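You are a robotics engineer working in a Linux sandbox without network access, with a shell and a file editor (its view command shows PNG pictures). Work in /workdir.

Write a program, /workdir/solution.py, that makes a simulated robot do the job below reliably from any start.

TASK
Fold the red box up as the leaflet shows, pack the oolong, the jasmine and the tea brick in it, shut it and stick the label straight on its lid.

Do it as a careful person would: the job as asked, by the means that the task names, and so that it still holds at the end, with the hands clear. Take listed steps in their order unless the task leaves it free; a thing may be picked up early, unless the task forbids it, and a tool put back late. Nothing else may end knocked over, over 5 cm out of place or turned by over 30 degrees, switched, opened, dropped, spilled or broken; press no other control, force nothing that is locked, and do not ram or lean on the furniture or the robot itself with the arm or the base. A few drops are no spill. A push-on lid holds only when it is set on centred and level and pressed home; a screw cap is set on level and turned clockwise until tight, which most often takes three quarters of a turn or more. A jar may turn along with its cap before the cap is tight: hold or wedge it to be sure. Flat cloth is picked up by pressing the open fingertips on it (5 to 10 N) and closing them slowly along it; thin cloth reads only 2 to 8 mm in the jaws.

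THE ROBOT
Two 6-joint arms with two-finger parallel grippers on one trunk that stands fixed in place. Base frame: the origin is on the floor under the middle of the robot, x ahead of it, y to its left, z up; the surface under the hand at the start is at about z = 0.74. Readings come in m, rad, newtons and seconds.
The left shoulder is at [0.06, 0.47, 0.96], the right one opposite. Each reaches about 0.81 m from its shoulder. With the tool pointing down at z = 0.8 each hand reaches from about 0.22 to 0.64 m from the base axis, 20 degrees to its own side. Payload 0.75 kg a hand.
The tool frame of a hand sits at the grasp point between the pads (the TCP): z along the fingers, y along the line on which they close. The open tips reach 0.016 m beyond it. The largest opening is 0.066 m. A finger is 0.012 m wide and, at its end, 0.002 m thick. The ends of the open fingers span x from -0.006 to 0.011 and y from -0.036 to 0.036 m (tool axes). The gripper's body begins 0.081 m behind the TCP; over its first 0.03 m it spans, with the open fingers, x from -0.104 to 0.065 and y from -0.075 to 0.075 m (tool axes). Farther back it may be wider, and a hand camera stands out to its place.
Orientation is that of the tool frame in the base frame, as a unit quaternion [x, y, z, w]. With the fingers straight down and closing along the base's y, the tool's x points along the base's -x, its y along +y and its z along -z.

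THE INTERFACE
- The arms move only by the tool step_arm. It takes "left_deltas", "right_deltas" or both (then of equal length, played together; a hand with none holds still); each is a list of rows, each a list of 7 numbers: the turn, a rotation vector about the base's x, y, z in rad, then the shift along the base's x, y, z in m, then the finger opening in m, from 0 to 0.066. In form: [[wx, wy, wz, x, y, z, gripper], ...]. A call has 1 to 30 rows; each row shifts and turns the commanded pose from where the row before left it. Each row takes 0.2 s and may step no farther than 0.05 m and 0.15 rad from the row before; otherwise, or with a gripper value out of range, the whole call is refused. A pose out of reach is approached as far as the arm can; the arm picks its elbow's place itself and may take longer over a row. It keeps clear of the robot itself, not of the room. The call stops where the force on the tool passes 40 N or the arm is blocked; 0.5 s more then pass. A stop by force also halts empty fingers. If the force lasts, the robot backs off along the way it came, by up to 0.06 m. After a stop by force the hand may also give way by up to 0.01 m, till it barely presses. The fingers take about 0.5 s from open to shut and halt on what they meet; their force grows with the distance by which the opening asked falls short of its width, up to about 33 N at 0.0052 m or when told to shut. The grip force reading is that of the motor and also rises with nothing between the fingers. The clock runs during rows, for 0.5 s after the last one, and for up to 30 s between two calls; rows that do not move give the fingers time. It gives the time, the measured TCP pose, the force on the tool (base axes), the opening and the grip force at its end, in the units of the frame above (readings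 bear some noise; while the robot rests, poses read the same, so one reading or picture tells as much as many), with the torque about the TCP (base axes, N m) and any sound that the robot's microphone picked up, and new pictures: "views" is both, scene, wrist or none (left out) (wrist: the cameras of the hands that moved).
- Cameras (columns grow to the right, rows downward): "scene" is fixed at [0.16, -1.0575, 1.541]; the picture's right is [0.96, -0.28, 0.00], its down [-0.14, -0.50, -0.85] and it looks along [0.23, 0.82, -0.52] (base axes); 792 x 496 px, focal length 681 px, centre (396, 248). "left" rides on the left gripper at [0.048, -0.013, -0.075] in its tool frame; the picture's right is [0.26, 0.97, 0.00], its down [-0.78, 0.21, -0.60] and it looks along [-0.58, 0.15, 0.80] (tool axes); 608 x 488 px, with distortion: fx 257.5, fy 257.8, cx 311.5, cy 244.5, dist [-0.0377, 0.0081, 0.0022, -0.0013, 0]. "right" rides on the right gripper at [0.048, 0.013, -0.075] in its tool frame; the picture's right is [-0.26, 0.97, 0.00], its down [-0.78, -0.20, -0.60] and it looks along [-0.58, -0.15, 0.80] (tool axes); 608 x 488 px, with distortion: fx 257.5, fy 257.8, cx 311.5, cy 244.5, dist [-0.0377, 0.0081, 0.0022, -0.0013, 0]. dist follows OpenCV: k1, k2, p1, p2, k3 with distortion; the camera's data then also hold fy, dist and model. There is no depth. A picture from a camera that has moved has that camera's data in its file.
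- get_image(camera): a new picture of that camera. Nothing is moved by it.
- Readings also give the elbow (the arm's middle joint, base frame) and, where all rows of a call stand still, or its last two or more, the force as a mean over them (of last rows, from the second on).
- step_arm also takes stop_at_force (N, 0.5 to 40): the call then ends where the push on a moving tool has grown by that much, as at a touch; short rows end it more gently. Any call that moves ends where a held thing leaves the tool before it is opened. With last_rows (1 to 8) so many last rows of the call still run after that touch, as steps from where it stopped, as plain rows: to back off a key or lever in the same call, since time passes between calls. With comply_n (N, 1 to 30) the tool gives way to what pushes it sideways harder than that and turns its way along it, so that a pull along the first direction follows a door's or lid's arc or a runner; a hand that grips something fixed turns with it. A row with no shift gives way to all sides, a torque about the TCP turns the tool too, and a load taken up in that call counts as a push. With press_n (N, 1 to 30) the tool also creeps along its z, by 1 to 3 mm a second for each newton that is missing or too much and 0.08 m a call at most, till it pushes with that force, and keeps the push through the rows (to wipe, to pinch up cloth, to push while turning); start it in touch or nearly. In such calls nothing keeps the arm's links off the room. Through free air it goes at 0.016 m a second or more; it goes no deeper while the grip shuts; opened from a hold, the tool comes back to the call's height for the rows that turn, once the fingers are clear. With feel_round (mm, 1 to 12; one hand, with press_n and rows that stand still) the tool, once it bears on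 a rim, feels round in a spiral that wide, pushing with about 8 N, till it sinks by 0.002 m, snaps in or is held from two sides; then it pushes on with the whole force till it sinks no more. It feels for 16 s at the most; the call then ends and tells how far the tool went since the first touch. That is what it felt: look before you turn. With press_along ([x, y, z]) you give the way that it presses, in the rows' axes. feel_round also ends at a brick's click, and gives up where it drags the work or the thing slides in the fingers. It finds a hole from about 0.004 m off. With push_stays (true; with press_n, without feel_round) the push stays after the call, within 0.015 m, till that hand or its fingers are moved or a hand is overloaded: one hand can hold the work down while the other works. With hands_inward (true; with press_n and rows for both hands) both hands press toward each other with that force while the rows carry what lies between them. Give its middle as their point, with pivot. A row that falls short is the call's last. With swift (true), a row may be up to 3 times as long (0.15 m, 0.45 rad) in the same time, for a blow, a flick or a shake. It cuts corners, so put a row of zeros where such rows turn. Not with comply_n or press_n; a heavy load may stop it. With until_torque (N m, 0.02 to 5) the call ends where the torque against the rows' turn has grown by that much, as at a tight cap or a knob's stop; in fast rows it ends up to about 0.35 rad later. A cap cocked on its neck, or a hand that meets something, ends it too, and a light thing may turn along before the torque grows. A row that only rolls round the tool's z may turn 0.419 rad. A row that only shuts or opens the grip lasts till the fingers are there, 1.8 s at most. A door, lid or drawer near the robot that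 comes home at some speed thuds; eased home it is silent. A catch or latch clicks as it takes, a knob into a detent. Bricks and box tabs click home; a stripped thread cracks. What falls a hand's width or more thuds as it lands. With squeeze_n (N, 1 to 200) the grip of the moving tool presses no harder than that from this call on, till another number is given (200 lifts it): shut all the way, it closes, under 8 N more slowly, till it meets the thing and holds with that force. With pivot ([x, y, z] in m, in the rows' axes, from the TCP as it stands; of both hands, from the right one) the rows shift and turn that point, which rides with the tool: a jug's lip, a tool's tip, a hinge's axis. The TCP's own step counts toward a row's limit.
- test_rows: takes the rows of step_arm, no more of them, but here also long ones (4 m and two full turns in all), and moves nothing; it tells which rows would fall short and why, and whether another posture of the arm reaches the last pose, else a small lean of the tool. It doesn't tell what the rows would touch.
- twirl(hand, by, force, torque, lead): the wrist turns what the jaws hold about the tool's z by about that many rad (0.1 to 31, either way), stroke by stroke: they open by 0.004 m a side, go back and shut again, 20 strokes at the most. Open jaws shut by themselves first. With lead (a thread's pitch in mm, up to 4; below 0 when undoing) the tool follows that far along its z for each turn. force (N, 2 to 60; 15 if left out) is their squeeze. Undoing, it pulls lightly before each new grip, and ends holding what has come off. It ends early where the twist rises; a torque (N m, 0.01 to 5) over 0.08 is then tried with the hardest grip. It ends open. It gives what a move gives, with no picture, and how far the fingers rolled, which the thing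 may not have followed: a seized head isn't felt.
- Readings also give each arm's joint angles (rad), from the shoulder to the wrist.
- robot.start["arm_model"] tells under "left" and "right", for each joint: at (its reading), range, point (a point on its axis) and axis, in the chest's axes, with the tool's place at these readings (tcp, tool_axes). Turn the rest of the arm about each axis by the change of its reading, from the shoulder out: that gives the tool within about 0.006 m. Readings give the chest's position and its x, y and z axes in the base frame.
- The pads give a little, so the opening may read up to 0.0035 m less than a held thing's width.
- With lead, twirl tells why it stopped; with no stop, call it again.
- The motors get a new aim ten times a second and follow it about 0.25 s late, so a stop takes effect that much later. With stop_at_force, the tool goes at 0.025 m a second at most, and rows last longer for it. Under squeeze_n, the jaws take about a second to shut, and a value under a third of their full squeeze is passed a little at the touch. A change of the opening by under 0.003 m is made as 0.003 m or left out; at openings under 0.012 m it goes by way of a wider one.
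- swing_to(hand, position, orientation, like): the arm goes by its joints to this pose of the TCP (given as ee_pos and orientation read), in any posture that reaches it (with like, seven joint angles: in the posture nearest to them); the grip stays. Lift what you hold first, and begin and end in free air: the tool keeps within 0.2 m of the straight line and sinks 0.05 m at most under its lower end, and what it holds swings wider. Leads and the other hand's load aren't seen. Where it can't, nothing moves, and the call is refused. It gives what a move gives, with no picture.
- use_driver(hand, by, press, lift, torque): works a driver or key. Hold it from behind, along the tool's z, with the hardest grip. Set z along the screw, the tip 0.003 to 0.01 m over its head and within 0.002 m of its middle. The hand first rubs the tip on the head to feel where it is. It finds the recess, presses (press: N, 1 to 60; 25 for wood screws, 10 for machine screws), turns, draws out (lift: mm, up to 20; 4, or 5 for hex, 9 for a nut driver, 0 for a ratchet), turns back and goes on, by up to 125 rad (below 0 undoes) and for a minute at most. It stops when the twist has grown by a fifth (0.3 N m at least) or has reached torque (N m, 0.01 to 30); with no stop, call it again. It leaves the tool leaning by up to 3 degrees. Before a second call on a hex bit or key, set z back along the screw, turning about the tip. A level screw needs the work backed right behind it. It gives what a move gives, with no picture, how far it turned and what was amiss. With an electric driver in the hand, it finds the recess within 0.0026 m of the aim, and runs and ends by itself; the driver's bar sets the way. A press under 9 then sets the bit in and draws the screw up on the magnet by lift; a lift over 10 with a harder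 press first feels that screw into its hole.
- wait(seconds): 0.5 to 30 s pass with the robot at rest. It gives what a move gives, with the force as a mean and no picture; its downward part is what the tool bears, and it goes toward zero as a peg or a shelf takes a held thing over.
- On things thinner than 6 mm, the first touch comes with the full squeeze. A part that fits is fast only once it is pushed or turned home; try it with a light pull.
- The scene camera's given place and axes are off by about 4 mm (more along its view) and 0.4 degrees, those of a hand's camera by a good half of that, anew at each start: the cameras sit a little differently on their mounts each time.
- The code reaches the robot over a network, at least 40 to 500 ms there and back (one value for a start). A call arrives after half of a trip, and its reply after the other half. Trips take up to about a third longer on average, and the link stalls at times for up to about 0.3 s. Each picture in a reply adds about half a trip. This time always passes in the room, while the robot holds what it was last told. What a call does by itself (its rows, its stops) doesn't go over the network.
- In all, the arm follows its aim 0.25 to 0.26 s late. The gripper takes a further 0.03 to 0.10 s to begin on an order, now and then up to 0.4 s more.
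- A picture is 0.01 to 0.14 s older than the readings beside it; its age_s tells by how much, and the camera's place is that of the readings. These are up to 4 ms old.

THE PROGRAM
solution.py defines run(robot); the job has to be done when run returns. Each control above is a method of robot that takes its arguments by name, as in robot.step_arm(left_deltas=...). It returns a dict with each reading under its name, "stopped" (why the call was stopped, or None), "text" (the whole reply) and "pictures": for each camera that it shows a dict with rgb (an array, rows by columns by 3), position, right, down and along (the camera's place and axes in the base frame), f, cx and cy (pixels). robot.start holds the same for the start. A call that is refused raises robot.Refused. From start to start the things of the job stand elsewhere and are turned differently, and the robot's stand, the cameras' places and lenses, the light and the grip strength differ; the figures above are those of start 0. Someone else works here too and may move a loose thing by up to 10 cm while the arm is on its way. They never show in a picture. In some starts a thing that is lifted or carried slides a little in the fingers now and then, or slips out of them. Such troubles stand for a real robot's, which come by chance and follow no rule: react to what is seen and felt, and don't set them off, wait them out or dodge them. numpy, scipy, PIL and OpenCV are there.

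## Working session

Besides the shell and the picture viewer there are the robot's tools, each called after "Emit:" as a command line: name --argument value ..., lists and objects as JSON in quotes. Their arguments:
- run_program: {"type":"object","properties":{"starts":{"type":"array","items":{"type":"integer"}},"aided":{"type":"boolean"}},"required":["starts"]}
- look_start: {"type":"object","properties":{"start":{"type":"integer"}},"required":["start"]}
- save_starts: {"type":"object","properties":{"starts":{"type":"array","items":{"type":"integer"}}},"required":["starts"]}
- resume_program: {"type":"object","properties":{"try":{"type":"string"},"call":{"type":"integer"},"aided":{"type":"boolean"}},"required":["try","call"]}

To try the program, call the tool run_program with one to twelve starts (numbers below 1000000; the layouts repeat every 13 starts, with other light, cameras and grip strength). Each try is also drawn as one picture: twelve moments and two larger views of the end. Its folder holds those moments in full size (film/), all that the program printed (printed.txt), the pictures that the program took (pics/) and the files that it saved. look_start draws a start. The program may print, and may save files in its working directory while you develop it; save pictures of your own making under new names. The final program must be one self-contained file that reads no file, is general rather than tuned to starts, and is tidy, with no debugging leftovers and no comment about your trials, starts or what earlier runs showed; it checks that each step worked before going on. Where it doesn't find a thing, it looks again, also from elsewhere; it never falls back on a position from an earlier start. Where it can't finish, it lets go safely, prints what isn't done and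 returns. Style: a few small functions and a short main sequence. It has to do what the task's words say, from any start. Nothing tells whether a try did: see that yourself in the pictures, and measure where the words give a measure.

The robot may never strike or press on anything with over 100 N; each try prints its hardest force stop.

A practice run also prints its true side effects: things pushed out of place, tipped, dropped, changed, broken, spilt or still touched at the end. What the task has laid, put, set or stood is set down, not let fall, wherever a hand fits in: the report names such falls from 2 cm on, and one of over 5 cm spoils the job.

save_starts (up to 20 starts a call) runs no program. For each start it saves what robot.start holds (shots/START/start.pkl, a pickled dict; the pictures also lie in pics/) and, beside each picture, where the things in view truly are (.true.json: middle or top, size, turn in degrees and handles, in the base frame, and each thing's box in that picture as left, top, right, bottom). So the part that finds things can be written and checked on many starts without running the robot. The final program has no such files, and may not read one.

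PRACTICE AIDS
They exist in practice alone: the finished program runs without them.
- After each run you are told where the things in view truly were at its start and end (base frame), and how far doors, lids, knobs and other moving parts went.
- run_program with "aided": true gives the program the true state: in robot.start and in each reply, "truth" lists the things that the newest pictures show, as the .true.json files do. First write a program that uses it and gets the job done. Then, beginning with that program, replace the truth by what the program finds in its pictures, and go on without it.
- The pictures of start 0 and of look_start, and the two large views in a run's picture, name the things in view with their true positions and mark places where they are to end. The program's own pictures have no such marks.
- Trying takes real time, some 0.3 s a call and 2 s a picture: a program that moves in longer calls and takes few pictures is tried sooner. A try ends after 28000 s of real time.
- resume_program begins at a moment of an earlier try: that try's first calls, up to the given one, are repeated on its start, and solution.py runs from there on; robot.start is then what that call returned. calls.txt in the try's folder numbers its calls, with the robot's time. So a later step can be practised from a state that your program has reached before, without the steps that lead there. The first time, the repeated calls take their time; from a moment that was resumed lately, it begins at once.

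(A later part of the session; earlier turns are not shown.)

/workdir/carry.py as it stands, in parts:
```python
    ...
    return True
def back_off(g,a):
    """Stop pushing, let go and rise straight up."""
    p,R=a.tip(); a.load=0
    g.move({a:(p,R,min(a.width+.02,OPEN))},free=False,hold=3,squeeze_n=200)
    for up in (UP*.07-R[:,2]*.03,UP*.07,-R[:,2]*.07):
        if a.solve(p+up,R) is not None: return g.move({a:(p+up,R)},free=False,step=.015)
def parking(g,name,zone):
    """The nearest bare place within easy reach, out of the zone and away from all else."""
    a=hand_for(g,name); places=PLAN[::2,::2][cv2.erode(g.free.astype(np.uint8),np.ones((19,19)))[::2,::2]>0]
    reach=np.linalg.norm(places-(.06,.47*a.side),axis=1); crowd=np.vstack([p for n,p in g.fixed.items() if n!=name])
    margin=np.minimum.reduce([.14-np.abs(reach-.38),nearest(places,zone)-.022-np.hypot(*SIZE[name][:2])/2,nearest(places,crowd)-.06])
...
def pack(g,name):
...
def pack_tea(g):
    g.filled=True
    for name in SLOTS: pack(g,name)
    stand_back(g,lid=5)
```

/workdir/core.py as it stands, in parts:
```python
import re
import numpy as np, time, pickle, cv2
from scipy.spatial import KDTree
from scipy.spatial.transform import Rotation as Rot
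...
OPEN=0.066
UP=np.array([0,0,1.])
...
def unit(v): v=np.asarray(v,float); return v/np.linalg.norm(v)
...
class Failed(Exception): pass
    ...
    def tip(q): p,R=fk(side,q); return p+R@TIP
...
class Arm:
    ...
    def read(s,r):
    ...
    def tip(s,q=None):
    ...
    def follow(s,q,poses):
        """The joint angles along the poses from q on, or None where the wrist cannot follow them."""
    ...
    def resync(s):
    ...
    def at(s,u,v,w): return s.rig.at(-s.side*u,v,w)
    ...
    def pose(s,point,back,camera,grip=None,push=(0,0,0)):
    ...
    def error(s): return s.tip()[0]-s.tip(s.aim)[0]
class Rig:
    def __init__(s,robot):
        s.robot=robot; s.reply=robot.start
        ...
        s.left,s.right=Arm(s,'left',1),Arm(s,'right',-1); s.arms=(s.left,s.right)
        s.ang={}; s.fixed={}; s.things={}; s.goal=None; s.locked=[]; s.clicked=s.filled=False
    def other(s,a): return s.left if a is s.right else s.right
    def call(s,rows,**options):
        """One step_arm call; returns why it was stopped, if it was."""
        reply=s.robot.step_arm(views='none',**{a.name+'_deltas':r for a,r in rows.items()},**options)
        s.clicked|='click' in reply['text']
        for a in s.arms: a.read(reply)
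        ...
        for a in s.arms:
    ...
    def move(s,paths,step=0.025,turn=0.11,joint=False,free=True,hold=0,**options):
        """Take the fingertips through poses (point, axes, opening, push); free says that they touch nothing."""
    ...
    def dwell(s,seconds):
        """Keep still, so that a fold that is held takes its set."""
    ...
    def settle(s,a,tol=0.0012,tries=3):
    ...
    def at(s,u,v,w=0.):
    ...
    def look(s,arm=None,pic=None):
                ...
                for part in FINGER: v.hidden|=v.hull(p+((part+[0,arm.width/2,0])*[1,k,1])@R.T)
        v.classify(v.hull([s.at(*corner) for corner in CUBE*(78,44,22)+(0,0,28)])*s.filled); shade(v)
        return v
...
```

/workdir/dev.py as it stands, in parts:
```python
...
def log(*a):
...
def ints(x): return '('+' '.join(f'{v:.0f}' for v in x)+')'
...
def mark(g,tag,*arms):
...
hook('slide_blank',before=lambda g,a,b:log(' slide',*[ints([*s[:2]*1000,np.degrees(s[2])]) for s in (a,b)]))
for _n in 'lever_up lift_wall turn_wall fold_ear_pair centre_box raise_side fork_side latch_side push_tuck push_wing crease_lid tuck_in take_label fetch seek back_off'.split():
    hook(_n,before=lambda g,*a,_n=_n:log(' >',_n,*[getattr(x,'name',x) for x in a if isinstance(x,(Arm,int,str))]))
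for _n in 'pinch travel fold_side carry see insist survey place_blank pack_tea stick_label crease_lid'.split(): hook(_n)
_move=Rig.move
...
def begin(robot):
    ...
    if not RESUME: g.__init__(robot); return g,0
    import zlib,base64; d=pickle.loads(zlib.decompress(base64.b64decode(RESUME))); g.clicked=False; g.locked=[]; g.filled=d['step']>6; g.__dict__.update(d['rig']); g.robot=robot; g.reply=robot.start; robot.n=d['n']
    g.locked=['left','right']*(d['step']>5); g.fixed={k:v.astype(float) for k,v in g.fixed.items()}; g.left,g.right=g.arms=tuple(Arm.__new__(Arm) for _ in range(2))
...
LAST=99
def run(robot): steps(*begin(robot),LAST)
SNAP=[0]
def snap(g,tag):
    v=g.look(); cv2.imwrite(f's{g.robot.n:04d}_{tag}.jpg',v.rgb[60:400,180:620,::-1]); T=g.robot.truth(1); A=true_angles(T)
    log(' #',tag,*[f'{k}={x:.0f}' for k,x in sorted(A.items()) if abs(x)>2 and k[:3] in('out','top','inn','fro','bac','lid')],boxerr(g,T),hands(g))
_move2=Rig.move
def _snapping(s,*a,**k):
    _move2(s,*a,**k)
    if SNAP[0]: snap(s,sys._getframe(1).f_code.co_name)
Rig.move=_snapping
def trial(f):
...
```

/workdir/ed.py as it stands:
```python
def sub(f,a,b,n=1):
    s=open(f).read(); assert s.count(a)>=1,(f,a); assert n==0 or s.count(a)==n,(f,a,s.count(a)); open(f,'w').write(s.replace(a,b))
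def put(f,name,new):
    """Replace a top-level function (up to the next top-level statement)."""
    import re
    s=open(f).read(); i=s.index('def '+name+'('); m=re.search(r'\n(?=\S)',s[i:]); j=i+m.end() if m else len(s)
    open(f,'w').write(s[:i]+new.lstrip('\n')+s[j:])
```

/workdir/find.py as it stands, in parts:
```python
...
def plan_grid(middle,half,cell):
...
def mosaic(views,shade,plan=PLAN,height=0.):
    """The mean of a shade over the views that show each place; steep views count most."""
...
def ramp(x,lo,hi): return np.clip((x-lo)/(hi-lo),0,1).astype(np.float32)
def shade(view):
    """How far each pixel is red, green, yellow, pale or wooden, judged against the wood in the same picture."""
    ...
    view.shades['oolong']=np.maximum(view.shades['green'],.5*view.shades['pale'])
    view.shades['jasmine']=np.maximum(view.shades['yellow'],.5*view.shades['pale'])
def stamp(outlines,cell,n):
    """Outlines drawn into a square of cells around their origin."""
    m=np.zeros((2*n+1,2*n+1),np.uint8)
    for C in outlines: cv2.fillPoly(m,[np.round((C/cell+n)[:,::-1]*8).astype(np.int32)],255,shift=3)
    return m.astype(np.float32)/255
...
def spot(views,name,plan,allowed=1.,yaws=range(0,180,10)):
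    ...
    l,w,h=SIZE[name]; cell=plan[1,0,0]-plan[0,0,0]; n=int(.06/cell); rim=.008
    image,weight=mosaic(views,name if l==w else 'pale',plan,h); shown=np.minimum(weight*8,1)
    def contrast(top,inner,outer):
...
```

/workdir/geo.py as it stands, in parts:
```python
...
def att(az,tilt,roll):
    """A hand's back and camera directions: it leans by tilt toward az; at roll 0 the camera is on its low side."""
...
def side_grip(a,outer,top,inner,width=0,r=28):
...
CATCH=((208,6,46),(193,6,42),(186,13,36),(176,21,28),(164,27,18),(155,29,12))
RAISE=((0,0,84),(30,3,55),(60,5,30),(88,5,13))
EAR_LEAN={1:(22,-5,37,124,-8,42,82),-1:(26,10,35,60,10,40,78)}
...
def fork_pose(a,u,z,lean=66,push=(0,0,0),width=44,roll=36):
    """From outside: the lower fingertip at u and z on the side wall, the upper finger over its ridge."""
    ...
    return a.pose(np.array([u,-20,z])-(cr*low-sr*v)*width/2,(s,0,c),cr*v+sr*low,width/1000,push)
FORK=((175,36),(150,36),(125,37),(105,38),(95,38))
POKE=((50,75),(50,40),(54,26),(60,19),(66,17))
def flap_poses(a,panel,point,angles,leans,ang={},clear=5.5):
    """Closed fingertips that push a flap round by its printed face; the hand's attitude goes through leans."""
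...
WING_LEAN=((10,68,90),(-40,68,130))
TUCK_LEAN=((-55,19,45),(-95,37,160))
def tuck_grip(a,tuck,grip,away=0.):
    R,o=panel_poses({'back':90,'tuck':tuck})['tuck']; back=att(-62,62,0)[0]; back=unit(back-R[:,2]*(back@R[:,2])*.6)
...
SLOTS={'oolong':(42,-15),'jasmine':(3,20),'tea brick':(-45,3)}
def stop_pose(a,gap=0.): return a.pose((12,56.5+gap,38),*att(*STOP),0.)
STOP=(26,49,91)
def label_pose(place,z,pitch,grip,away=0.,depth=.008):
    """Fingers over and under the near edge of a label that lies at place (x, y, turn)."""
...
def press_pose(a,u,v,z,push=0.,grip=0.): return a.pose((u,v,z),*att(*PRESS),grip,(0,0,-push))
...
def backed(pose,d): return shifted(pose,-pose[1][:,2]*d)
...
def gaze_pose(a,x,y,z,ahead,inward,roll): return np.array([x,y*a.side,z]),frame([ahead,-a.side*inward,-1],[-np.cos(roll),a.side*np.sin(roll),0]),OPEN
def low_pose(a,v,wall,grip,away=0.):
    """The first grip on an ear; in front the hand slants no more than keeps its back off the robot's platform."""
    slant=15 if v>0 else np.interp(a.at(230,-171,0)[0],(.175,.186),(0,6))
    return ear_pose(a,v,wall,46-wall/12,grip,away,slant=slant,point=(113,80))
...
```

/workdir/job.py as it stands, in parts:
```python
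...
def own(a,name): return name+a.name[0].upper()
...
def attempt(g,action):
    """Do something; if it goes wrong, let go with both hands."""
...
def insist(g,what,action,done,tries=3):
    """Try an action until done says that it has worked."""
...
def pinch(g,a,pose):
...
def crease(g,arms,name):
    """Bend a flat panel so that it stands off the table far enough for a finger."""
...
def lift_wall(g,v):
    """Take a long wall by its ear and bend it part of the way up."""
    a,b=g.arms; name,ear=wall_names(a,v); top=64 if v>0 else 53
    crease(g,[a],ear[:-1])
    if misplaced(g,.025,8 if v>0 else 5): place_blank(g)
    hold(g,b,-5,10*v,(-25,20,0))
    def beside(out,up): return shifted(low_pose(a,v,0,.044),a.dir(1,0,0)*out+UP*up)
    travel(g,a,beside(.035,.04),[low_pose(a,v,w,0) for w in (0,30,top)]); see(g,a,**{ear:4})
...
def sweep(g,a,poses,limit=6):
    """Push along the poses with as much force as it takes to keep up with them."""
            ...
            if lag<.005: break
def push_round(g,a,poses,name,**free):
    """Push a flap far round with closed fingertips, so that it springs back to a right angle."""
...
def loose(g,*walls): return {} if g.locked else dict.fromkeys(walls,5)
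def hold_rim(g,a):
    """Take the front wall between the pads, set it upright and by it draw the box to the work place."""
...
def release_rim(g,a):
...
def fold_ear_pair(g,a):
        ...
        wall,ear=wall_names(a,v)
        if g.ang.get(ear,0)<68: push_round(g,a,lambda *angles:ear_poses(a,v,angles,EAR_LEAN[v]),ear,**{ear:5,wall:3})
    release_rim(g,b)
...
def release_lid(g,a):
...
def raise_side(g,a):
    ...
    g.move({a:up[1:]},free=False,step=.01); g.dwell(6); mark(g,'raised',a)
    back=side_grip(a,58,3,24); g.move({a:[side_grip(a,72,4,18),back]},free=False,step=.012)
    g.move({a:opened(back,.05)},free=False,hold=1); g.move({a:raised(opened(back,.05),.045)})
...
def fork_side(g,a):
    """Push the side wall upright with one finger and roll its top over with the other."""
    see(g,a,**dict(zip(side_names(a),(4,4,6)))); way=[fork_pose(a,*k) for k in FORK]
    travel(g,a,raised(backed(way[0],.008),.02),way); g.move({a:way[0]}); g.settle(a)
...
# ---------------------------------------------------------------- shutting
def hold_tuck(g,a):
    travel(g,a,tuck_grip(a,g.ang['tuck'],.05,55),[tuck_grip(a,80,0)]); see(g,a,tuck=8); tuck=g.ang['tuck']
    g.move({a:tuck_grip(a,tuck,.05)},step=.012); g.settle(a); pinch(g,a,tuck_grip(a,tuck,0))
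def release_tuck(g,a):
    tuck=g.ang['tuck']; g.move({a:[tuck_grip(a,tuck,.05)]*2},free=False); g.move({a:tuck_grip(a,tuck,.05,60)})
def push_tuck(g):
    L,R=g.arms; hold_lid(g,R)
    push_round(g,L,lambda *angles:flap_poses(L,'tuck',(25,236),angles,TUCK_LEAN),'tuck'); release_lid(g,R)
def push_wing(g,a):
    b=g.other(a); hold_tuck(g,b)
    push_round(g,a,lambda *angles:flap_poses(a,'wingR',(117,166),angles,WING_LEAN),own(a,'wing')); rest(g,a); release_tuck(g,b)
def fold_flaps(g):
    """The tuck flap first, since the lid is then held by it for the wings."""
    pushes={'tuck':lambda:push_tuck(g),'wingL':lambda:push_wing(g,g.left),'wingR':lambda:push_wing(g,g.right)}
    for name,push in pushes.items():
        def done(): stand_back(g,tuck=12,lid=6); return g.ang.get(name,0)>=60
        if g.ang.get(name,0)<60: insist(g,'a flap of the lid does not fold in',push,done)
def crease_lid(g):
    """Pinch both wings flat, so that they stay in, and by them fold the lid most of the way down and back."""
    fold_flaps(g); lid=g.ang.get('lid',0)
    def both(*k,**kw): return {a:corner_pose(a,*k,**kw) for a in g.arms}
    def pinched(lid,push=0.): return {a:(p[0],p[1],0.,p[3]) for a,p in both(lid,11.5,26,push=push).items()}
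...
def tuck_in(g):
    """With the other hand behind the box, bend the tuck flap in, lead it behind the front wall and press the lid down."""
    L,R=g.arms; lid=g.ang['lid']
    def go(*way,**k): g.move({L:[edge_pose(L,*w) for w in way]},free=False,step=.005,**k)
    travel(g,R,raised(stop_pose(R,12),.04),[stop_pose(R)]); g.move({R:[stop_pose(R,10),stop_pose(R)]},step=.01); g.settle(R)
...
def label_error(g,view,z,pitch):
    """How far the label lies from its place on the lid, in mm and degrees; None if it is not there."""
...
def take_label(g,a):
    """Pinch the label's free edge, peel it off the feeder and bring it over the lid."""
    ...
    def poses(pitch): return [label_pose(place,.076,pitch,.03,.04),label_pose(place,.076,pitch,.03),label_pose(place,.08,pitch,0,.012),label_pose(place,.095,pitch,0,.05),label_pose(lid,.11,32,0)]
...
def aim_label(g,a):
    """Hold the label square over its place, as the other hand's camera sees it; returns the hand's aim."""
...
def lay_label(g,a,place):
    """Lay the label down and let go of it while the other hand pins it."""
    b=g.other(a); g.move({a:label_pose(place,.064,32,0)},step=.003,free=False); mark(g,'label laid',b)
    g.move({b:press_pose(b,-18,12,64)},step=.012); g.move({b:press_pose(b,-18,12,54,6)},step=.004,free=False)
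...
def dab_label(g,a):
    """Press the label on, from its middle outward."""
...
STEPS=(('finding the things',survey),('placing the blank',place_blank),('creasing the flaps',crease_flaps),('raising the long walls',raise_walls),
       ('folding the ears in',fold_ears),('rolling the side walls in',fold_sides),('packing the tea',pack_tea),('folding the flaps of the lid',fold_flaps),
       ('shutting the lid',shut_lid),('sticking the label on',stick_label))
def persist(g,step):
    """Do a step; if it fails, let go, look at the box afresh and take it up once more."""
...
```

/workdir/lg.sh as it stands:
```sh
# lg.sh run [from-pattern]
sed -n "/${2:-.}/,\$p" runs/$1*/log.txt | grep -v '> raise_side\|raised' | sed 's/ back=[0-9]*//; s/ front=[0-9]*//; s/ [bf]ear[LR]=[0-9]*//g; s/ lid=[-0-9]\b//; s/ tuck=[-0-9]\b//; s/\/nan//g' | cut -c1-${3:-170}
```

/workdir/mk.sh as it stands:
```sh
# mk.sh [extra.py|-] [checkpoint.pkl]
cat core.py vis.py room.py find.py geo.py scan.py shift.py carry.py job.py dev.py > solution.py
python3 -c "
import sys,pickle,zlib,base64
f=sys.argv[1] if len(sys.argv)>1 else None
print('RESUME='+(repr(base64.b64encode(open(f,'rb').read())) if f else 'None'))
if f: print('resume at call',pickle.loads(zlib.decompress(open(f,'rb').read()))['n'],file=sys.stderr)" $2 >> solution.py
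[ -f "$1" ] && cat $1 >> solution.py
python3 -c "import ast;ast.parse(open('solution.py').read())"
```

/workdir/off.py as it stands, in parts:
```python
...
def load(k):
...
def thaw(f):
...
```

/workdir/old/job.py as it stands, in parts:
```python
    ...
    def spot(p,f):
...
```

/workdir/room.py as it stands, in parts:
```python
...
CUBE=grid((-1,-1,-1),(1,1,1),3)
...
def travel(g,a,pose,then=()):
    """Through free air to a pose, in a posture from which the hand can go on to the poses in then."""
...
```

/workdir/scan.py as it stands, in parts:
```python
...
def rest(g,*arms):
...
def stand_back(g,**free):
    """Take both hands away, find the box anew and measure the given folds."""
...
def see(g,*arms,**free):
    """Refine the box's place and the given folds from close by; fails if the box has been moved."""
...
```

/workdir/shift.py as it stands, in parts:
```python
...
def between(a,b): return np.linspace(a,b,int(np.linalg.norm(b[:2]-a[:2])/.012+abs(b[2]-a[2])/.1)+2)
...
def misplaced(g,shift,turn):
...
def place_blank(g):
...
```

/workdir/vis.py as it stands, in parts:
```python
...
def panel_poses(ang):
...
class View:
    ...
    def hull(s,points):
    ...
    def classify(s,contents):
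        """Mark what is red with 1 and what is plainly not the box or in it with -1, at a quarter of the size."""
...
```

View /workdir/v/a.png

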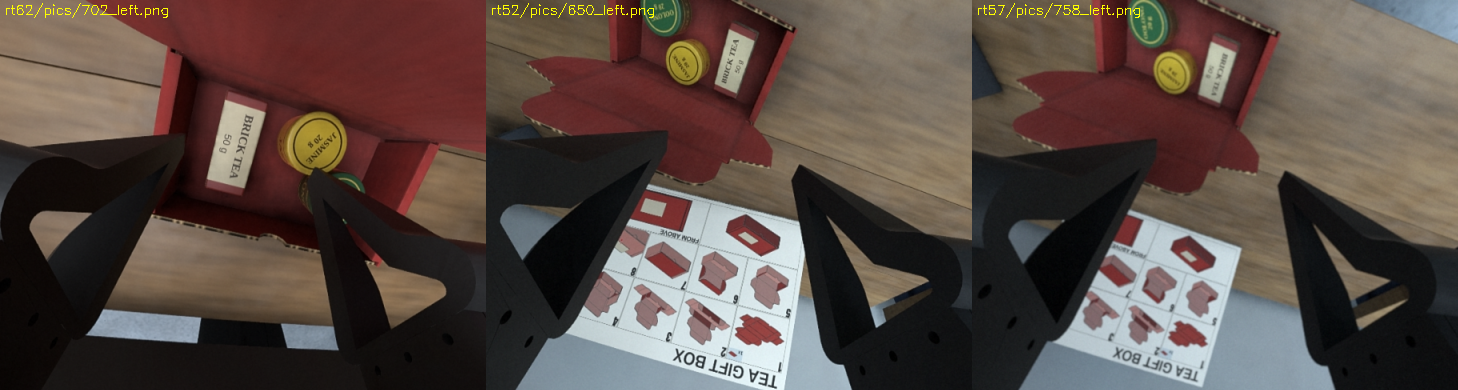

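```bash
cd /workdir && mkdir -p bak2 && cp core.py vis.py room.py find.py geo.py scan.py shift.py carry.py job.py dev.py bak2/ && cat > e1.py <<'E'
exec(open('ed.py').read())
# brick in the box
sub('core.py',"v.classify(v.hull([s.at(*corner) for corner in CUBE*(78,44,22)+(0,0,28)])*s.filled); shade(v)","contents=v.hull([s.at(*corner) for corner in CUBE*(78,44,22)+(0,0,28)])*s.filled\n        v.classify(contents); shade(v,contents)")
sub('find.py',"def shade(view):","def shade(view,contents):")
sub('find.py',"""    view.shades['jasmine']=np.maximum(view.shades['yellow'],.5*view.shades['pale'])
""","""    view.shades['jasmine']=np.maximum(view.shades['yellow'],.5*view.shades['pale'])
    coloured=np.maximum.reduce([view.shades[name] for name in ('red','green','yellow')])
    view.shades['tea brick']=np.maximum(view.shades['pale'],contents*lit*(1-coloured))
    view.shades['label']=view.shades['pale']
""")
sub('find.py',"mosaic(views,name if l==w else 'pale',plan,h)","mosaic(views,name,plan,h)")
# backing off
put('carry.py','back_off','''
def back_off(g,a):
    """Stop pushing, let go, draw the fingers back and rise."""
    p,R=a.tip(); a.load=0; back=np.maximum(-R[:,2],(-1,-1,0))
    with suppress(Failed):
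        g.move({a:(p,R,min(a.width+.025,OPEN))},free=False,hold=3,squeeze_n=200)
        for out,up in ((.05,.06),(.03,.07),(0,.07),(.07,0)):
            way=[(p+back*out,R),(p+back*out+UP*up,R)]
            if a.follow(a.aim,[(p,R),*way]) is not None: return g.move({a:way},free=False,step=.015)
''')
sub('core.py',"import re\n","import re\nfrom contextlib import suppress\n")
sub('carry.py',"""    for name in SLOTS: pack(g,name)
    stand_back(g,lid=5)""","""    for name in SLOTS: pack(g,name)
    for name in SLOTS: del g.fixed[name]
    stand_back(g)""")
# flaps
put('job.py','push_round','''
def push_round(g,a,poses,name,slack,**free):
    """Push a flap far round with closed fingertips, so that it springs back to a right angle if they get within slack of the end."""
    def path(): return poses(-40,0,25,50,75,95,115,132,146,146)
    travel(g,a,backed(path()[0],.055),path()); see(g,a,**free); first,*arc=path()
    g.move({a:first[:3]},step=.009); sweep(g,a,arc); g.dwell(8); mark(g,name,a)
    g.ang[name]=82 if np.linalg.norm(a.error())<slack else 45
    way=[p[:3] for p in poses(130,110,90,70,55)]
    g.move({a:way+[backed(way[-1],.06)]},free=False,step=.012)
''')
sub('job.py',"EAR_LEAN[v]),ear,**","EAR_LEAN[v]),ear,.022,**")
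put('job.py','centre_box','''
def slide_open(g): hold_rim(g,g.left); release_rim(g,g.left)
def slide_packed(g):
    """Take the box between the closed fingertips of both hands and slide it to the work place."""
    def both(*poses): return {a:[clamp_pose(a,*k) for k in poses] for a in g.arms}
    for a in g.arms: travel(g,a,clamp_pose(a,125,45),[clamp_pose(a,97)])
    see(g,*g.arms); g.move(both((108,),(97,),(97,25,3.5)),free=False,step=.008); way={a:[] for a in g.arms}
    for box in between(g.x[36:].copy(),g.goal):
        g.x[36:]=box
        for a in g.arms: way[a].append(clamp_pose(a,97,25,3.5))
    g.move(way,free=False,hold=1); mark(g,'clamped',g.left)
    g.move(both((97,),(108,),(125,45)),free=False,step=.008)
def centre_box(g):
    """Bring the box back to the middle of both hands' reach if it has strayed."""
    slack,slide_box=((.02,6),slide_packed) if g.filled else ((.012,4),slide_open)
    def done(): stand_back(g,**loose(g,'front','back')); return not misplaced(g,*slack)
    if misplaced(g,*slack): insist(g,'the box does not slide back',lambda:slide_box(g),done)
''')
sub('geo.py',"def stop_pose(","def clamp_pose(a,u,z=25,push=0.): return a.pose((u,-5,z),*att(0,55,280),0.,(-push,0,0))\ndef stop_pose(")
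put('job.py','hold_tuck','''
def hold_tuck(g,a):
    """Take the folded tuck flap between the pads and by it press the box on the table."""
    travel(g,a,tuck_grip(a,.05,55),[tuck_grip(a,0)]); see(g,a); g.move({a:tuck_grip(a,.05)},step=.012); g.settle(a)
    g.ang['tuck']=45; pinch(g,a,tuck_grip(a,0)); g.ang['tuck']=82
    g.move({a:tuck_grip(a,0,push=4)},free=False)
''')
put('job.py','release_tuck','''
def release_tuck(g,a):
    g.move({a:[tuck_grip(a,0),tuck_grip(a,.05),tuck_grip(a,.05)]},free=False); g.move({a:tuck_grip(a,.05,60)})
''')
put('geo.py','tuck_grip','''
def tuck_grip(a,grip,away=0.,push=0.):
    R,o=panel_poses({'back':90,'tuck':80})['tuck']; back=att(-62,62,0)[0]; back=unit(back-R[:,2]*(back@R[:,2])*.6)
    return a.pose(R@[25,230,0]+o*1000+UP*1.3+back*away,back,np.cross(back,-R[:,2]),grip,(0,0,-push))
''')
sub('job.py',"TUCK_LEAN),'tuck'); release_lid(g,R)","TUCK_LEAN),'tuck',.035); release_lid(g,R)")
put('job.py','push_wing','''
def push_wing(g,a):
    b=g.other(a); hold_tuck(g,b)
    push_round(g,a,lambda *angles:flap_poses(a,'wingR',(119,166),angles,WING_LEAN),own(a,'wing'),.013); rest(g,a); release_tuck(g,b)
''')
put('job.py','fold_flaps','''
def fold_flaps(g):
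    """The tuck flap first, since the lid is then held by it for the wings."""
    pushes={'tuck':lambda:push_tuck(g),'wingL':lambda:push_wing(g,g.left),'wingR':lambda:push_wing(g,g.right)}
    for _ in range(9):
        centre_box(g); unfolded=[name for name in pushes if g.ang.get(name,0)<60]
        if not unfolded: return
        attempt(g,pushes[unfolded[0]]); stand_back(g)
    raise Failed('a flap of the lid does not fold in')
''')
sub('job.py',"    L,R=g.arms; lid=g.ang['lid']\n","    L,R=g.arms; centre_box(g); lid=g.ang['lid']\n")
# fork
sub('geo.py',"RAISE=((0,0,84),(30,3,55),(60,5,30),(88,5,13))","RAISE=((0,0,84),(30,3,55),(60,5,30,0,25),(88,5,13,0,22))")
sub('job.py',"back=side_grip(a,58,3,24); g.move({a:[side_grip(a,72,4,18),back]}","back=side_grip(a,58,3,24,r=24); g.move({a:[side_grip(a,72,4,18,r=23),back]}")
sub('job.py',"way=[fork_pose(a,*k) for k in FORK]","way=[fork_pose(a,u,z,width=width) for u,z,width in FORK]")
sub('geo.py',"FORK=((175,36),(150,36),(125,37),(105,38),(95,38))","FORK=((175,36,54),(150,36,54),(125,37,54),(105,38,48),(95,38,44))")
# front ear
sub('geo.py',"np.interp(a.at(230,-171,0)[0],(.175,.186),(0,6))","front_slant(a)")
sub('geo.py',"""def low_pose(a,v,wall,grip,away=0.):
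    \"\"\"The first grip on an ear; in front the hand slants no more than keeps its back off the robot's platform.\"\"\"
""","""def front_slant(a):
    \"\"\"How far the hand on the front ear may slant without its back meeting the robot's platform.\"\"\"
    return np.interp(a.at(230,-171,0)[0],(.170,.196),(-4,6))
def low_pose(a,v,wall,grip,away=0.):
""")
sub('job.py',"top=64 if v>0 else 53\n    crease(g,[a],ear[:-1])\n    if misplaced(g,.025,8 if v>0 else 5): place_blank(g)\n","crease(g,[a],ear[:-1])\n    if misplaced(g,.025,8 if v>0 else 5): place_blank(g)\n    top=64 if v>0 else min(53,52+front_slant(a))\n")
E
python3 e1.py && grep -n "top=64" -B3 -A3 job.py | cut -c1-170; grep -n "latch_side" -A6 job.py | head -12 | cut -c1-200; grep -h "\* bent\|\* fork" runs/099_start5[3-6]/log.txt | sed 's/ [bf]ear[LR]=[0-9]*//g' | cut -c1-220
```

```text
56-    """Take a long wall by its ear and bend it part of the way up."""
57-    a,b=g.arms; name,ear=wall_names(a,v); crease(g,[a],ear[:-1])
58-    if misplaced(g,.025,8 if v>0 else 5): place_blank(g)
59:    top=64 if v>0 else min(53,52+front_slant(a))
60-    hold(g,b,-5,10*v,(-25,20,0))
61-    def beside(out,up): return shifted(low_pose(a,v,0,.044),a.dir(1,0,0)*out+UP*up)
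62-    travel(g,a,beside(.035,.04),[low_pose(a,v,w,0) for w in (0,30,top)]); see(g,a,**{ear:4})
168:def latch_side(g,a):
169-    """The other hand eases the inner wall upright; then the ridge is pressed down, which sinks the tab into its slot."""
170-    b=g.other(a); presses=[fork_pose(a,94,20,push=(-1,0,-down)) for down in (3,6,9,12,15)]
171-    eased=fork_pose(a,94,g.local(a.tip()[0])[2]-13,push=(-1,0,0)); away=[fork_pose(a,96,34),fork_pose(a,102,38),fork_pose(a,150,55)]
172-    way=[poke_pose(b,*k) for k in POKE]; travel(g,b,raised(way[0],.03),way); see(g,b)
173-    way=[poke_pose(b,*k) for k in POKE]; unloaded=b.width; u=POKE[-1][0]; g.clicked=False
174-    g.move({b:way[:3]},free=False,step=.007); g.move({a:eased},free=False,step=.003); g.move({b:way[3:]},free=False,step=.005); mark(g,'bent',b)
--
198:    fork_side(g,a); release_lid(g,b); latch_side(g,a)
199-def fold_sides(g):
200-    for a in g.arms[::-1]:
201-        if a.name in g.locked: continue
396  * fork innerR=26 topR=12 box(359 69 -96) err(1 -15 0) l(-80 56 86)e(-9 0 -2)w1.9 r(87 -7 47)e(-0 -0 7)w44.8
406  * bent back=82 innerR=57 outerR=68 topR=18 box(351 101 -100) err(9 -47 4) tilt24 l(70 -15 35)e(6 3 20)w5.4 r(84 -7 44)e(-3 0 6)w43.8
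367  * fork innerR=98 topR=14 box(363 43 -97) err(-0 -4 2) l(-73 54 87)e(-7 -1 -1)w2.1 r(86 -5 43)e(-1 2 4)w46.0
377  * bent back=85 front=86 innerR=135 topR=22 box(364 45 -98) err(-1 -1 2) l(61 -16 15)e(-3 2 0)w6.5 r(88 -8 50)e(-3 -2 3)w44.3
456  * fork innerL=100 topL=15 topR=93 box(369 30 -94) err(6 3 1) l(-90 -4 42)e(-3 3 3)w46.2 r(69 49 88)e(3 1 1)w1.9
466  * bent innerL=137 topL=19 box(374 25 -92) err(2 4 -1) l(-89 -9 46)e(1 -1 -0)w44.5 r(-63 -15 19)e(1 3 4)w6.5
554  * fork innerR=97 topR=14 box(354 34 -95) err(-4 -7 1) l(-73 55 87)e(-3 -3 -1)w1.7 r(85 -6 44)e(-2 1 4)w45.5
564  * bent back=85 front=86 innerR=137 topR=17 box(355 35 -96) err(-1 -4 2) l(62 -15 17)e(-2 3 2)w6.1 r(88 -14 49)e(-3 -3 3)w44.4
641  * fork innerL=100 topL=15 topR=93 box(358 28 -93) err(-2 1 0) l(-89 -5 41)e(-2 2 2)w45.8 r(69 53 88)e(2 -1 -0)w2.0
651  * bent innerL=139 innerR=86 topL=16 box(359 24 -92) err(-4 -0 -0) l(-89 -8 46)e(2 -1 1)w44.4 r(-63 -16 16)e(1 2 1)w5.5
420  * fork innerR=95 topR=15 box(363 34 -96) err(-0 -2 1) l(-71 53 87)e(-3 -4 -1)w2.1 r(84 -5 43)e(-3 2 4)w45.8
430  * bent back=85 front=85 innerR=137 topR=17 box(364 33 -96) err(-1 3 1) l(63 -15 16)e(-1 3 1)w5.3 r(89 -10 50)e(-1 -2 3)w44.3
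498  * fork innerL=95 innerR=85 topL=20 topR=94 box(361 33 -97) err(4 4 -0) l(-90 -3 41)e(-3 4 2)w45.6 r(71 52 86)e(3 1 -2)w2.1
508  * bent innerL=137 innerR=85 topL=17 box(363 27 -95) err(1 5 -1) l(-89 -8 46)e(3 -2 1)w43.3 r(-63 -17 14)e(1 1 -1)w6.5
```

```bash
cd /workdir && cat > e2.py <<'E'
exec(open('ed.py').read())
sub('job.py',"""    g.move({b:way[:3]},free=False,step=.007); g.move({a:eased},free=False,step=.003); g.move({b:way[3:]},free=False,step=.005); mark(g,'bent',b)
""","""    g.move({b:way[:3]},free=False,step=.007)
    if b.error()[2]>.012: raise Failed('something is in the way inside the box')
    g.move({a:eased},free=False,step=.003); g.move({b:way[3:]},free=False,step=.005); mark(g,'bent',b)
    if b.error()[2]>.012: raise Failed('the box has tipped')
""")
put('job.py','stick_label','''
def bring_label(g,a):
    for _ in range(3):
        take_label(g,a); place=aim_label(g,a)
        if place is not None: return place
        rest(g,*g.arms)
    raise Failed('the label does not come off the feeder')
def stick_label(g):
    b,a=g.arms
    if not g.labelled: centre_box(g); lay_label(g,a,bring_label(g,a))
    else: travel(g,b,press_pose(b,10,10,130),[press_pose(b,-18,12,64)])
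    dab_label(g,b); error=label_error(g,g.look(b),51.5,0); lid=stand_back(g,lid=8)[0]
    if error is None or np.abs(error).max()>9: raise Failed('the label is not straight in its place')
    if lid<80: raise Failed('the lid has come open')
''')
sub('job.py',"    b=g.other(a); g.move({a:label_pose(place,.064,32,0)}","    b=g.other(a); g.labelled=True; g.move({a:label_pose(place,.064,32,0)}")
sub('core.py',"s.clicked=s.filled=False","s.clicked=s.filled=s.labelled=False")
sub('dev.py',"g.clicked=False; g.locked=[];","g.clicked=g.labelled=False; g.locked=[];")
sub('core.py',"""        reply=s.robot.step_arm(views='none',**{a.name+'_deltas':r for a,r in rows.items()},**options)
""","""        try: reply=s.robot.step_arm(views='none',**{a.name+'_deltas':r for a,r in rows.items()},**options)
        except s.robot.Refused as refusal:
            for a in rows: a.resync()
            raise Failed(f'a move was refused: {refusal}') from refusal
""")
open('job.py','a').write('''def run(robot):
    g=Rig(robot)
    for k,(what,step) in enumerate(STEPS):
        try: persist(g,step)
        except Failed as reason:
            for a in g.arms: back_off(g,a)
            print(f'Stopped while {what}: {reason}. Not done: '+', '.join(name for name,_ in STEPS[k:]))
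            return
    print('The box is folded, packed, shut and labelled.')
''')
sub('dev.py',"push_tuck push_wing","push_tuck push_wing slide_packed")
E
python3 e2.py && cat > force.py <<'E'
_ff=fold_flaps
def fold_flaps(g):
    if not getattr(g,'forced',0):
        g.forced=1; rng=np.random.default_rng(g.robot.n); goal=g.goal
        g.goal=goal+(rng.uniform(-.01,.03),rng.uniform(-.03,.03),rng.choice([-.26,.26])); log('forced to',ints([*g.goal[:2]*1000,np.degrees(g.goal[2])]))
        attempt(g,lambda:slide_packed(g)); g.goal=goal; stand_back(g)
    _ff(g)
E
sh mk.sh force.py && python3 - <<'E'
import json
exec(open('/workdir/off.py').read())
from PIL import Image
for run,f,box,place in (('099_start62','702_left',(.373,.029,-93),(.372,.074,-183)),):
    pic=json.load(open(f'runs/{run}/pics/{f}.json')); pic['rgb']=np.array(Image.open(f'runs/{run}/pics/{f}.png').convert('RGB'))
    g=thaw(f'runs/{run}/ck_6.pkl'); g.filled=True; g.x[:36]=0
    v=View(pic); contents=v.hull([g.at(*c) for c in CUBE*(78,44,22)+(0,0,28)]); shade(v,contents)
    print(spot([v],'tea brick',plan_grid(place[:2],(.08,.08),.003)))
E
```

```text
(np.float32(0.86732304), array([0.4, 0.1, 0. ]))
```

Emit:
run_program --starts '[64,65,66,67,68,69,70,71,72,73,74,75]' --aided true

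```text
start 64: the program ran to its end; ended at 1642 s after 1015 calls; force stops 2, the hardest at 40 N; side effects: none; picture: runs/101_start64/film.png
truly, at the start (base frame, m): red box middle [0.42, -0.083, 0.741], turned -19.0 degrees; oolong middle [0.26, 0.246, 0.758], turned -57.0 degrees; red box inside top [0.421, -0.079, 0.743], turned -19.0 degrees; jasmine middle [0.515, 0.357, 0.758], turned -169.0 degrees; tea brick middle [0.478, 0.233, 0.751], turned 32.0 degrees; label middle [0.432, -0.377, 0.815], turned -62.0 degrees; red box tuck flap middle [0.494, 0.129, 0.741], turned to -0.0 degrees (shut 90.0, open 0.0); red box left front ear middle [0.289, -0.117, 0.741], turned to -0.0 degrees (shut 90.0, open 0.0); red box left lid wing middle [0.376, 0.095, 0.741], turned to 0.0 degrees (shut 90.0, open 0.0); red box front wall middle [0.395, -0.155, 0.741], turned to 0.0 degrees (shut 90.0, open 0.0); red box left outer wall middle [0.308, -0.044, 0.741], turned to -0.0 degrees (shut 90.0, open 0.0); red box left wall top middle [0.28, -0.034, 0.741], turned to -0.0 degrees (shut 90.0, open 0.0); red box lid middle [0.47, 0.062, 0.741], turned to -0.0 degrees (shut 90.0, open 0.0); red box left inner wall middle [0.254, -0.025, 0.741], turned to 0.0 degrees (shut 90.0, open 0.0); red box left back ear middle [0.339, 0.026, 0.741], turned to 0.0 degrees (shut 90.0, open 0.0); red box back wall middle [0.445, -0.01, 0.741], turned to -0.0 degrees (shut 90.0, open 0.0)
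truly, at the end (base frame, m): red box middle [0.341, 0.041, 0.741], turned -94.0 degrees; oolong middle [0.324, -0.006, 0.761], turned -153.0 degrees; label middle [0.344, 0.022, 0.81], turned -94.0 degrees; red box right lid wing middle [0.339, -0.058, 0.813], turned to -16.4 degrees (shut 90.0, open 0.0); red box left wall top middle [0.347, 0.131, 0.792], turned to 91.6 degrees (shut 90.0, open 0.0); red box left lid wing middle [0.344, 0.121, 0.791], turned to 97.1 degrees (shut 90.0, open 0.0); red box right wall top middle [0.336, -0.049, 0.792], turned to 93.0 degrees (shut 90.0, open 0.0); red box left outer wall middle [0.347, 0.135, 0.767], turned to 89.4 degrees (shut 90.0, open 0.0); red box right outer wall middle [0.336, -0.052, 0.767], turned to 89.4 degrees (shut 90.0, open 0.0); red box lid middle [0.345, 0.041, 0.808], turned to 71.9 degrees (shut 90.0, open 0.0); red box tuck flap middle [0.295, 0.044, 0.801], turned to 101.3 degrees (shut 90.0, open 0.0); red box front wall middle [0.29, 0.044, 0.767], turned to 89.7 degrees (shut 90.0, open 0.0); red box back wall middle [0.393, 0.038, 0.767], turned to 90.4 degrees (shut 90.0, open 0.0); label feeder middle [0.485, -0.349, 0.777], turned -62.0 degrees
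truly, parts that move: red box tuck flap turns from 90 (shut) to 0 (open) degrees: -0 at the start, -0 to 157.3 on the way, 101.3 at the end; red box left front ear turns from 90 (shut) to 0 (open) degrees: -0 at the start, -20.6 to 164.9 on the way, 89.6 at the end; red box left lid wing turns from 90 (shut) to 0 (open) degrees: 0 at the start, -1.4 to 164.8 on the way, 97.1 at the end; red box front wall turns from 90 (shut) to 0 (open) degrees: 0 at the start, 0 to 143.2 on the way, 89.7 at the end; red box left outer wall turns from 90 (shut) to 0 (open) degrees: -0 at the start, -0.7 to 90.7 on the way, 89.4 at the end; red box left wall top turns from 90 (shut) to 0 (open) degrees: -0 at the start, -0.1 to 95.5 on the way, 91.6 at the end; red box lid turns from 90 (shut) to 0 (open) degrees: -0 at the start, -1.4 to 90 on the way, 71.9 at the end; red box left inner wall turns from 90 (shut) to 0 (open) degrees: 0 at the start, 0 to 138.6 on the way, 87.6 at the end
1012 DONE

start 65: the program ran to its end; ended at 1709 s after 813 calls; force stops 1, the hardest at 48 N; side effects: none; picture: runs/101_start65/film.png
truly, at the start (base frame, m): red box middle [0.391, -0.052, 0.741], turned -78.0 degrees; oolong middle [0.426, 0.23, 0.758], turned -20.0 degrees; red box inside top [0.395, -0.051, 0.743], turned -78.0 degrees; jasmine middle [0.458, 0.33, 0.758], turned -70.0 degrees; tea brick middle [0.56, 0.278, 0.751], turned -103.0 degrees; label middle [0.614, -0.353, 0.815], turned -59.0 degrees; red box front wall middle [0.316, -0.068, 0.741], turned to 0.0 degrees (shut 90.0, open 0.0); red box right front ear middle [0.341, -0.178, 0.741], turned to -0.0 degrees (shut 90.0, open 0.0); red box right outer wall middle [0.417, -0.168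, 0.741], turned to -0.0 degrees (shut 90.0, open 0.0); red box right wall top middle [0.423, -0.196, 0.741], turned to -0.0 degrees (shut 90.0, open 0.0); red box right inner wall middle [0.429, -0.224, 0.741], turned to 0.0 degrees (shut 90.0, open 0.0); red box back wall middle [0.466, -0.035, 0.741], turned to -0.0 degrees (shut 90.0, open 0.0); red box right back ear middle [0.489, -0.145, 0.741], turned to 0.0 degrees (shut 90.0, open 0.0); red box left front ear middle [0.293, 0.041, 0.741], turned to -0.0 degrees (shut 90.0, open 0.0); red box left outer wall middle [0.365, 0.064, 0.741], turned to -0.0 degrees (shut 90.0, open 0.0); red box left wall top middle [0.359, 0.093, 0.741], turned to -0.0 degrees (shut 90.0, open 0.0)
truly, at the end (base frame, m): label middle [0.361, 0.01, 0.792], turned -97.0 degrees; red box left wall top middle [0.375, 0.121, 0.792], turned to 92.3 degrees (shut 90.0, open 0.0); red box right wall top middle [0.353, -0.058, 0.792], turned to 91.8 degrees (shut 90.0, open 0.0); red box left outer wall middle [0.375, 0.125, 0.767], turned to 89.5 degrees (shut 90.0, open 0.0); red box left lid wing middle [0.374, 0.111, 0.772], turned to 98.2 degrees (shut 90.0, open 0.0); red box left inner wall middle [0.374, 0.118, 0.768], turned to 86.9 degrees (shut 90.0, open 0.0); red box right outer wall middle [0.353, -0.061, 0.767], turned to 89.4 degrees (shut 90.0, open 0.0); red box right lid wing middle [0.355, -0.047, 0.772], turned to 97.8 degrees (shut 90.0, open 0.0); red box right inner wall middle [0.354, -0.054, 0.768], turned to 87.4 degrees (shut 90.0, open 0.0); red box lid middle [0.365, 0.032, 0.79], turned to 91.4 degrees (shut 90.0, open 0.0); red box front wall middle [0.313, 0.038, 0.767], turned to 89.3 degrees (shut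 90.0, open 0.0); red box tuck flap middle [0.316, 0.037, 0.766], turned to 88.1 degrees (shut 90.0, open 0.0); red box back wall middle [0.415, 0.026, 0.767], turned to 91.2 degrees (shut 90.0, open 0.0); leaflet middle [0.728, 0.103, 0.873], turned -84.0 degrees; label feeder middle [0.665, -0.322, 0.777], turned -59.0 degrees
truly, parts that move: red box front wall turns from 90 (shut) to 0 (open) degrees: 0 at the start, 0 to 143.9 on the way, 89.3 at the end; red box right front ear turns from 90 (shut) to 0 (open) degrees: -0 at the start, -9.2 to 149.7 on the way, 89.4 at the end; red box right outer wall turns from 90 (shut) to 0 (open) degrees: -0 at the start, -0.3 to 90.6 on the way, 89.4 at the end; red box right wall top turns from 90 (shut) to 0 (open) degrees: -0 at the start, -0.8 to 95.6 on the way, 91.8 at the end; red box right inner wall turns from 90 (shut) to 0 (open) degrees: 0 at the start, 0 to 135.8 on the way, 87.4 at the end; red box back wall turns from 90 (shut) to 0 (open) degrees: -0 at the start, -0 to 142.3 on the way, 91.2 at the end; red box right back ear turns from 90 (shut) to 0 (open) degrees: 0 at the start, -1.2 to 153.8 on the way, 89.4 at the end; red box left front ear turns from 90 (shut) to 0 (open) degrees: -0 at the start, -23.4 to 162.8 on the way, 89.4 at the end
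810 DONE

start 66: the program ran to its end; ended at 1272 s after 719 calls; force stops 0; side effects: none; picture: runs/101_start66/film.png
truly, at the start (base frame, m): red box middle [0.383, 0.007, 0.741], turned -121.0 degrees; oolong middle [0.57, 0.262, 0.758], turned 23.0 degrees; red box inside top [0.386, 0.005, 0.743], turned -121.0 degrees; jasmine middle [0.295, 0.227, 0.758], turned -103.0 degrees; tea brick middle [0.479, 0.314, 0.751], turned -87.0 degrees; label middle [0.41, -0.326, 0.815], turned -105.0 degrees; red box left front ear middle [0.376, 0.142, 0.741], turned to -0.0 degrees (shut 90.0, open 0.0); red box right front ear middle [0.26, -0.05, 0.741], turned to -0.0 degrees (shut 90.0, open 0.0); red box left wall top middle [0.459, 0.133, 0.741], turned to -0.0 degrees (shut 90.0, open 0.0); red box right outer wall middle [0.321, -0.095, 0.741], turned to -0.0 degrees (shut 90.0, open 0.0); red box left inner wall middle [0.474, 0.157, 0.741], turned to 0.0 degrees (shut 90.0, open 0.0); red box left outer wall middle [0.444, 0.109, 0.741], turned to -0.0 degrees (shut 90.0, open 0.0); red box right wall top middle [0.306, -0.12, 0.741], turned to -0.0 degrees (shut 90.0, open 0.0); red box right inner wall middle [0.291, -0.144, 0.741], turned to 0.0 degrees (shut 90.0, open 0.0); red box front wall middle [0.317, 0.047, 0.741], turned to 0.0 degrees (shut 90.0, open 0.0); red box right back ear middle [0.389, -0.128, 0.741], turned to 0.0 degrees (shut 90.0, open 0.0)
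truly, at the end (base frame, m): red box middle [0.381, -0.039, 0.741], turned -92.0 degrees; oolong middle [0.361, -0.069, 0.761], turned -53.0 degrees; red box inside top [0.385, -0.039, 0.743], turned -92.0 degrees; jasmine middle [0.401, -0.038, 0.761], turned 172.0 degrees; tea brick middle [0.371, 0.1, 0.751], turned 176.0 degrees; label middle [0.41, -0.326, 0.815], turned -105.0 degrees; red box tuck flap middle [0.432, -0.041, 0.914], turned to -0.0 degrees (shut 90.0, open 0.0); red box right lid wing middle [0.428, -0.141, 0.843], turned to 0.1 degrees (shut 90.0, open 0.0); red box right wall top middle [0.377, -0.129, 0.792], turned to 92.6 degrees (shut 90.0, open 0.0); red box lid middle [0.433, -0.041, 0.842], turned to 0.3 degrees (shut 90.0, open 0.0); red box right inner wall middle [0.377, -0.125, 0.767], turned to 86.5 degrees (shut 90.0, open 0.0); red box right outer wall middle [0.377, -0.132, 0.767], turned to 89.4 degrees (shut 90.0, open 0.0); red box front wall middle [0.33, -0.037, 0.767], turned to 89.9 degrees (shut 90.0, open 0.0); red box back wall middle [0.433, -0.041, 0.767], turned to 89.8 degrees (shut 90.0, open 0.0); red box left lid wing middle [0.437, 0.059, 0.843], turned to 0.4 degrees (shut 90.0, open 0.0); red box left wall top middle [0.385, 0.051, 0.793], turned to 89.1 degrees (shut 90.0, open 0.0)
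truly, parts that move: red box left front ear turns from 90 (shut) to 0 (open) degrees: -0 at the start, -22.8 to 166.8 on the way, 89.8 at the end; red box right front ear turns from 90 (shut) to 0 (open) degrees: -0 at the start, -9.4 to 154.3 on the way, 89.4 at the end; red box left wall top turns from 90 (shut) to 0 (open) degrees: -0 at the start, -0 to 95.4 on the way, 89.1 at the end; red box right outer wall turns from 90 (shut) to 0 (open) degrees: -0 at the start, -0.3 to 90.6 on the way, 89.4 at the end; red box left inner wall turns from 90 (shut) to 0 (open) degrees: 0 at the start, 0 to 135.3 on the way, 90.1 at the end; red box left outer wall turns from 90 (shut) to 0 (open) degrees: -0 at the start, -0.3 to 90.8 on the way, 89.4 at the end; red box right wall top turns from 90 (shut) to 0 (open) degrees: -0 at the start, -0 to 95.5 on the way, 92.6 at the end; red box right inner wall turns from 90 (shut) to 0 (open) degrees: 0 at the start, 0 to 136.6 on the way, 86.5 at the end
716 GAVE UP Failed('the left hand cannot make the move from [371. -85. 840

start 67: the program ran to its end; ended at 1418 s after 793 calls; force stops 0; side effects: none; picture: runs/101_start67/film.png
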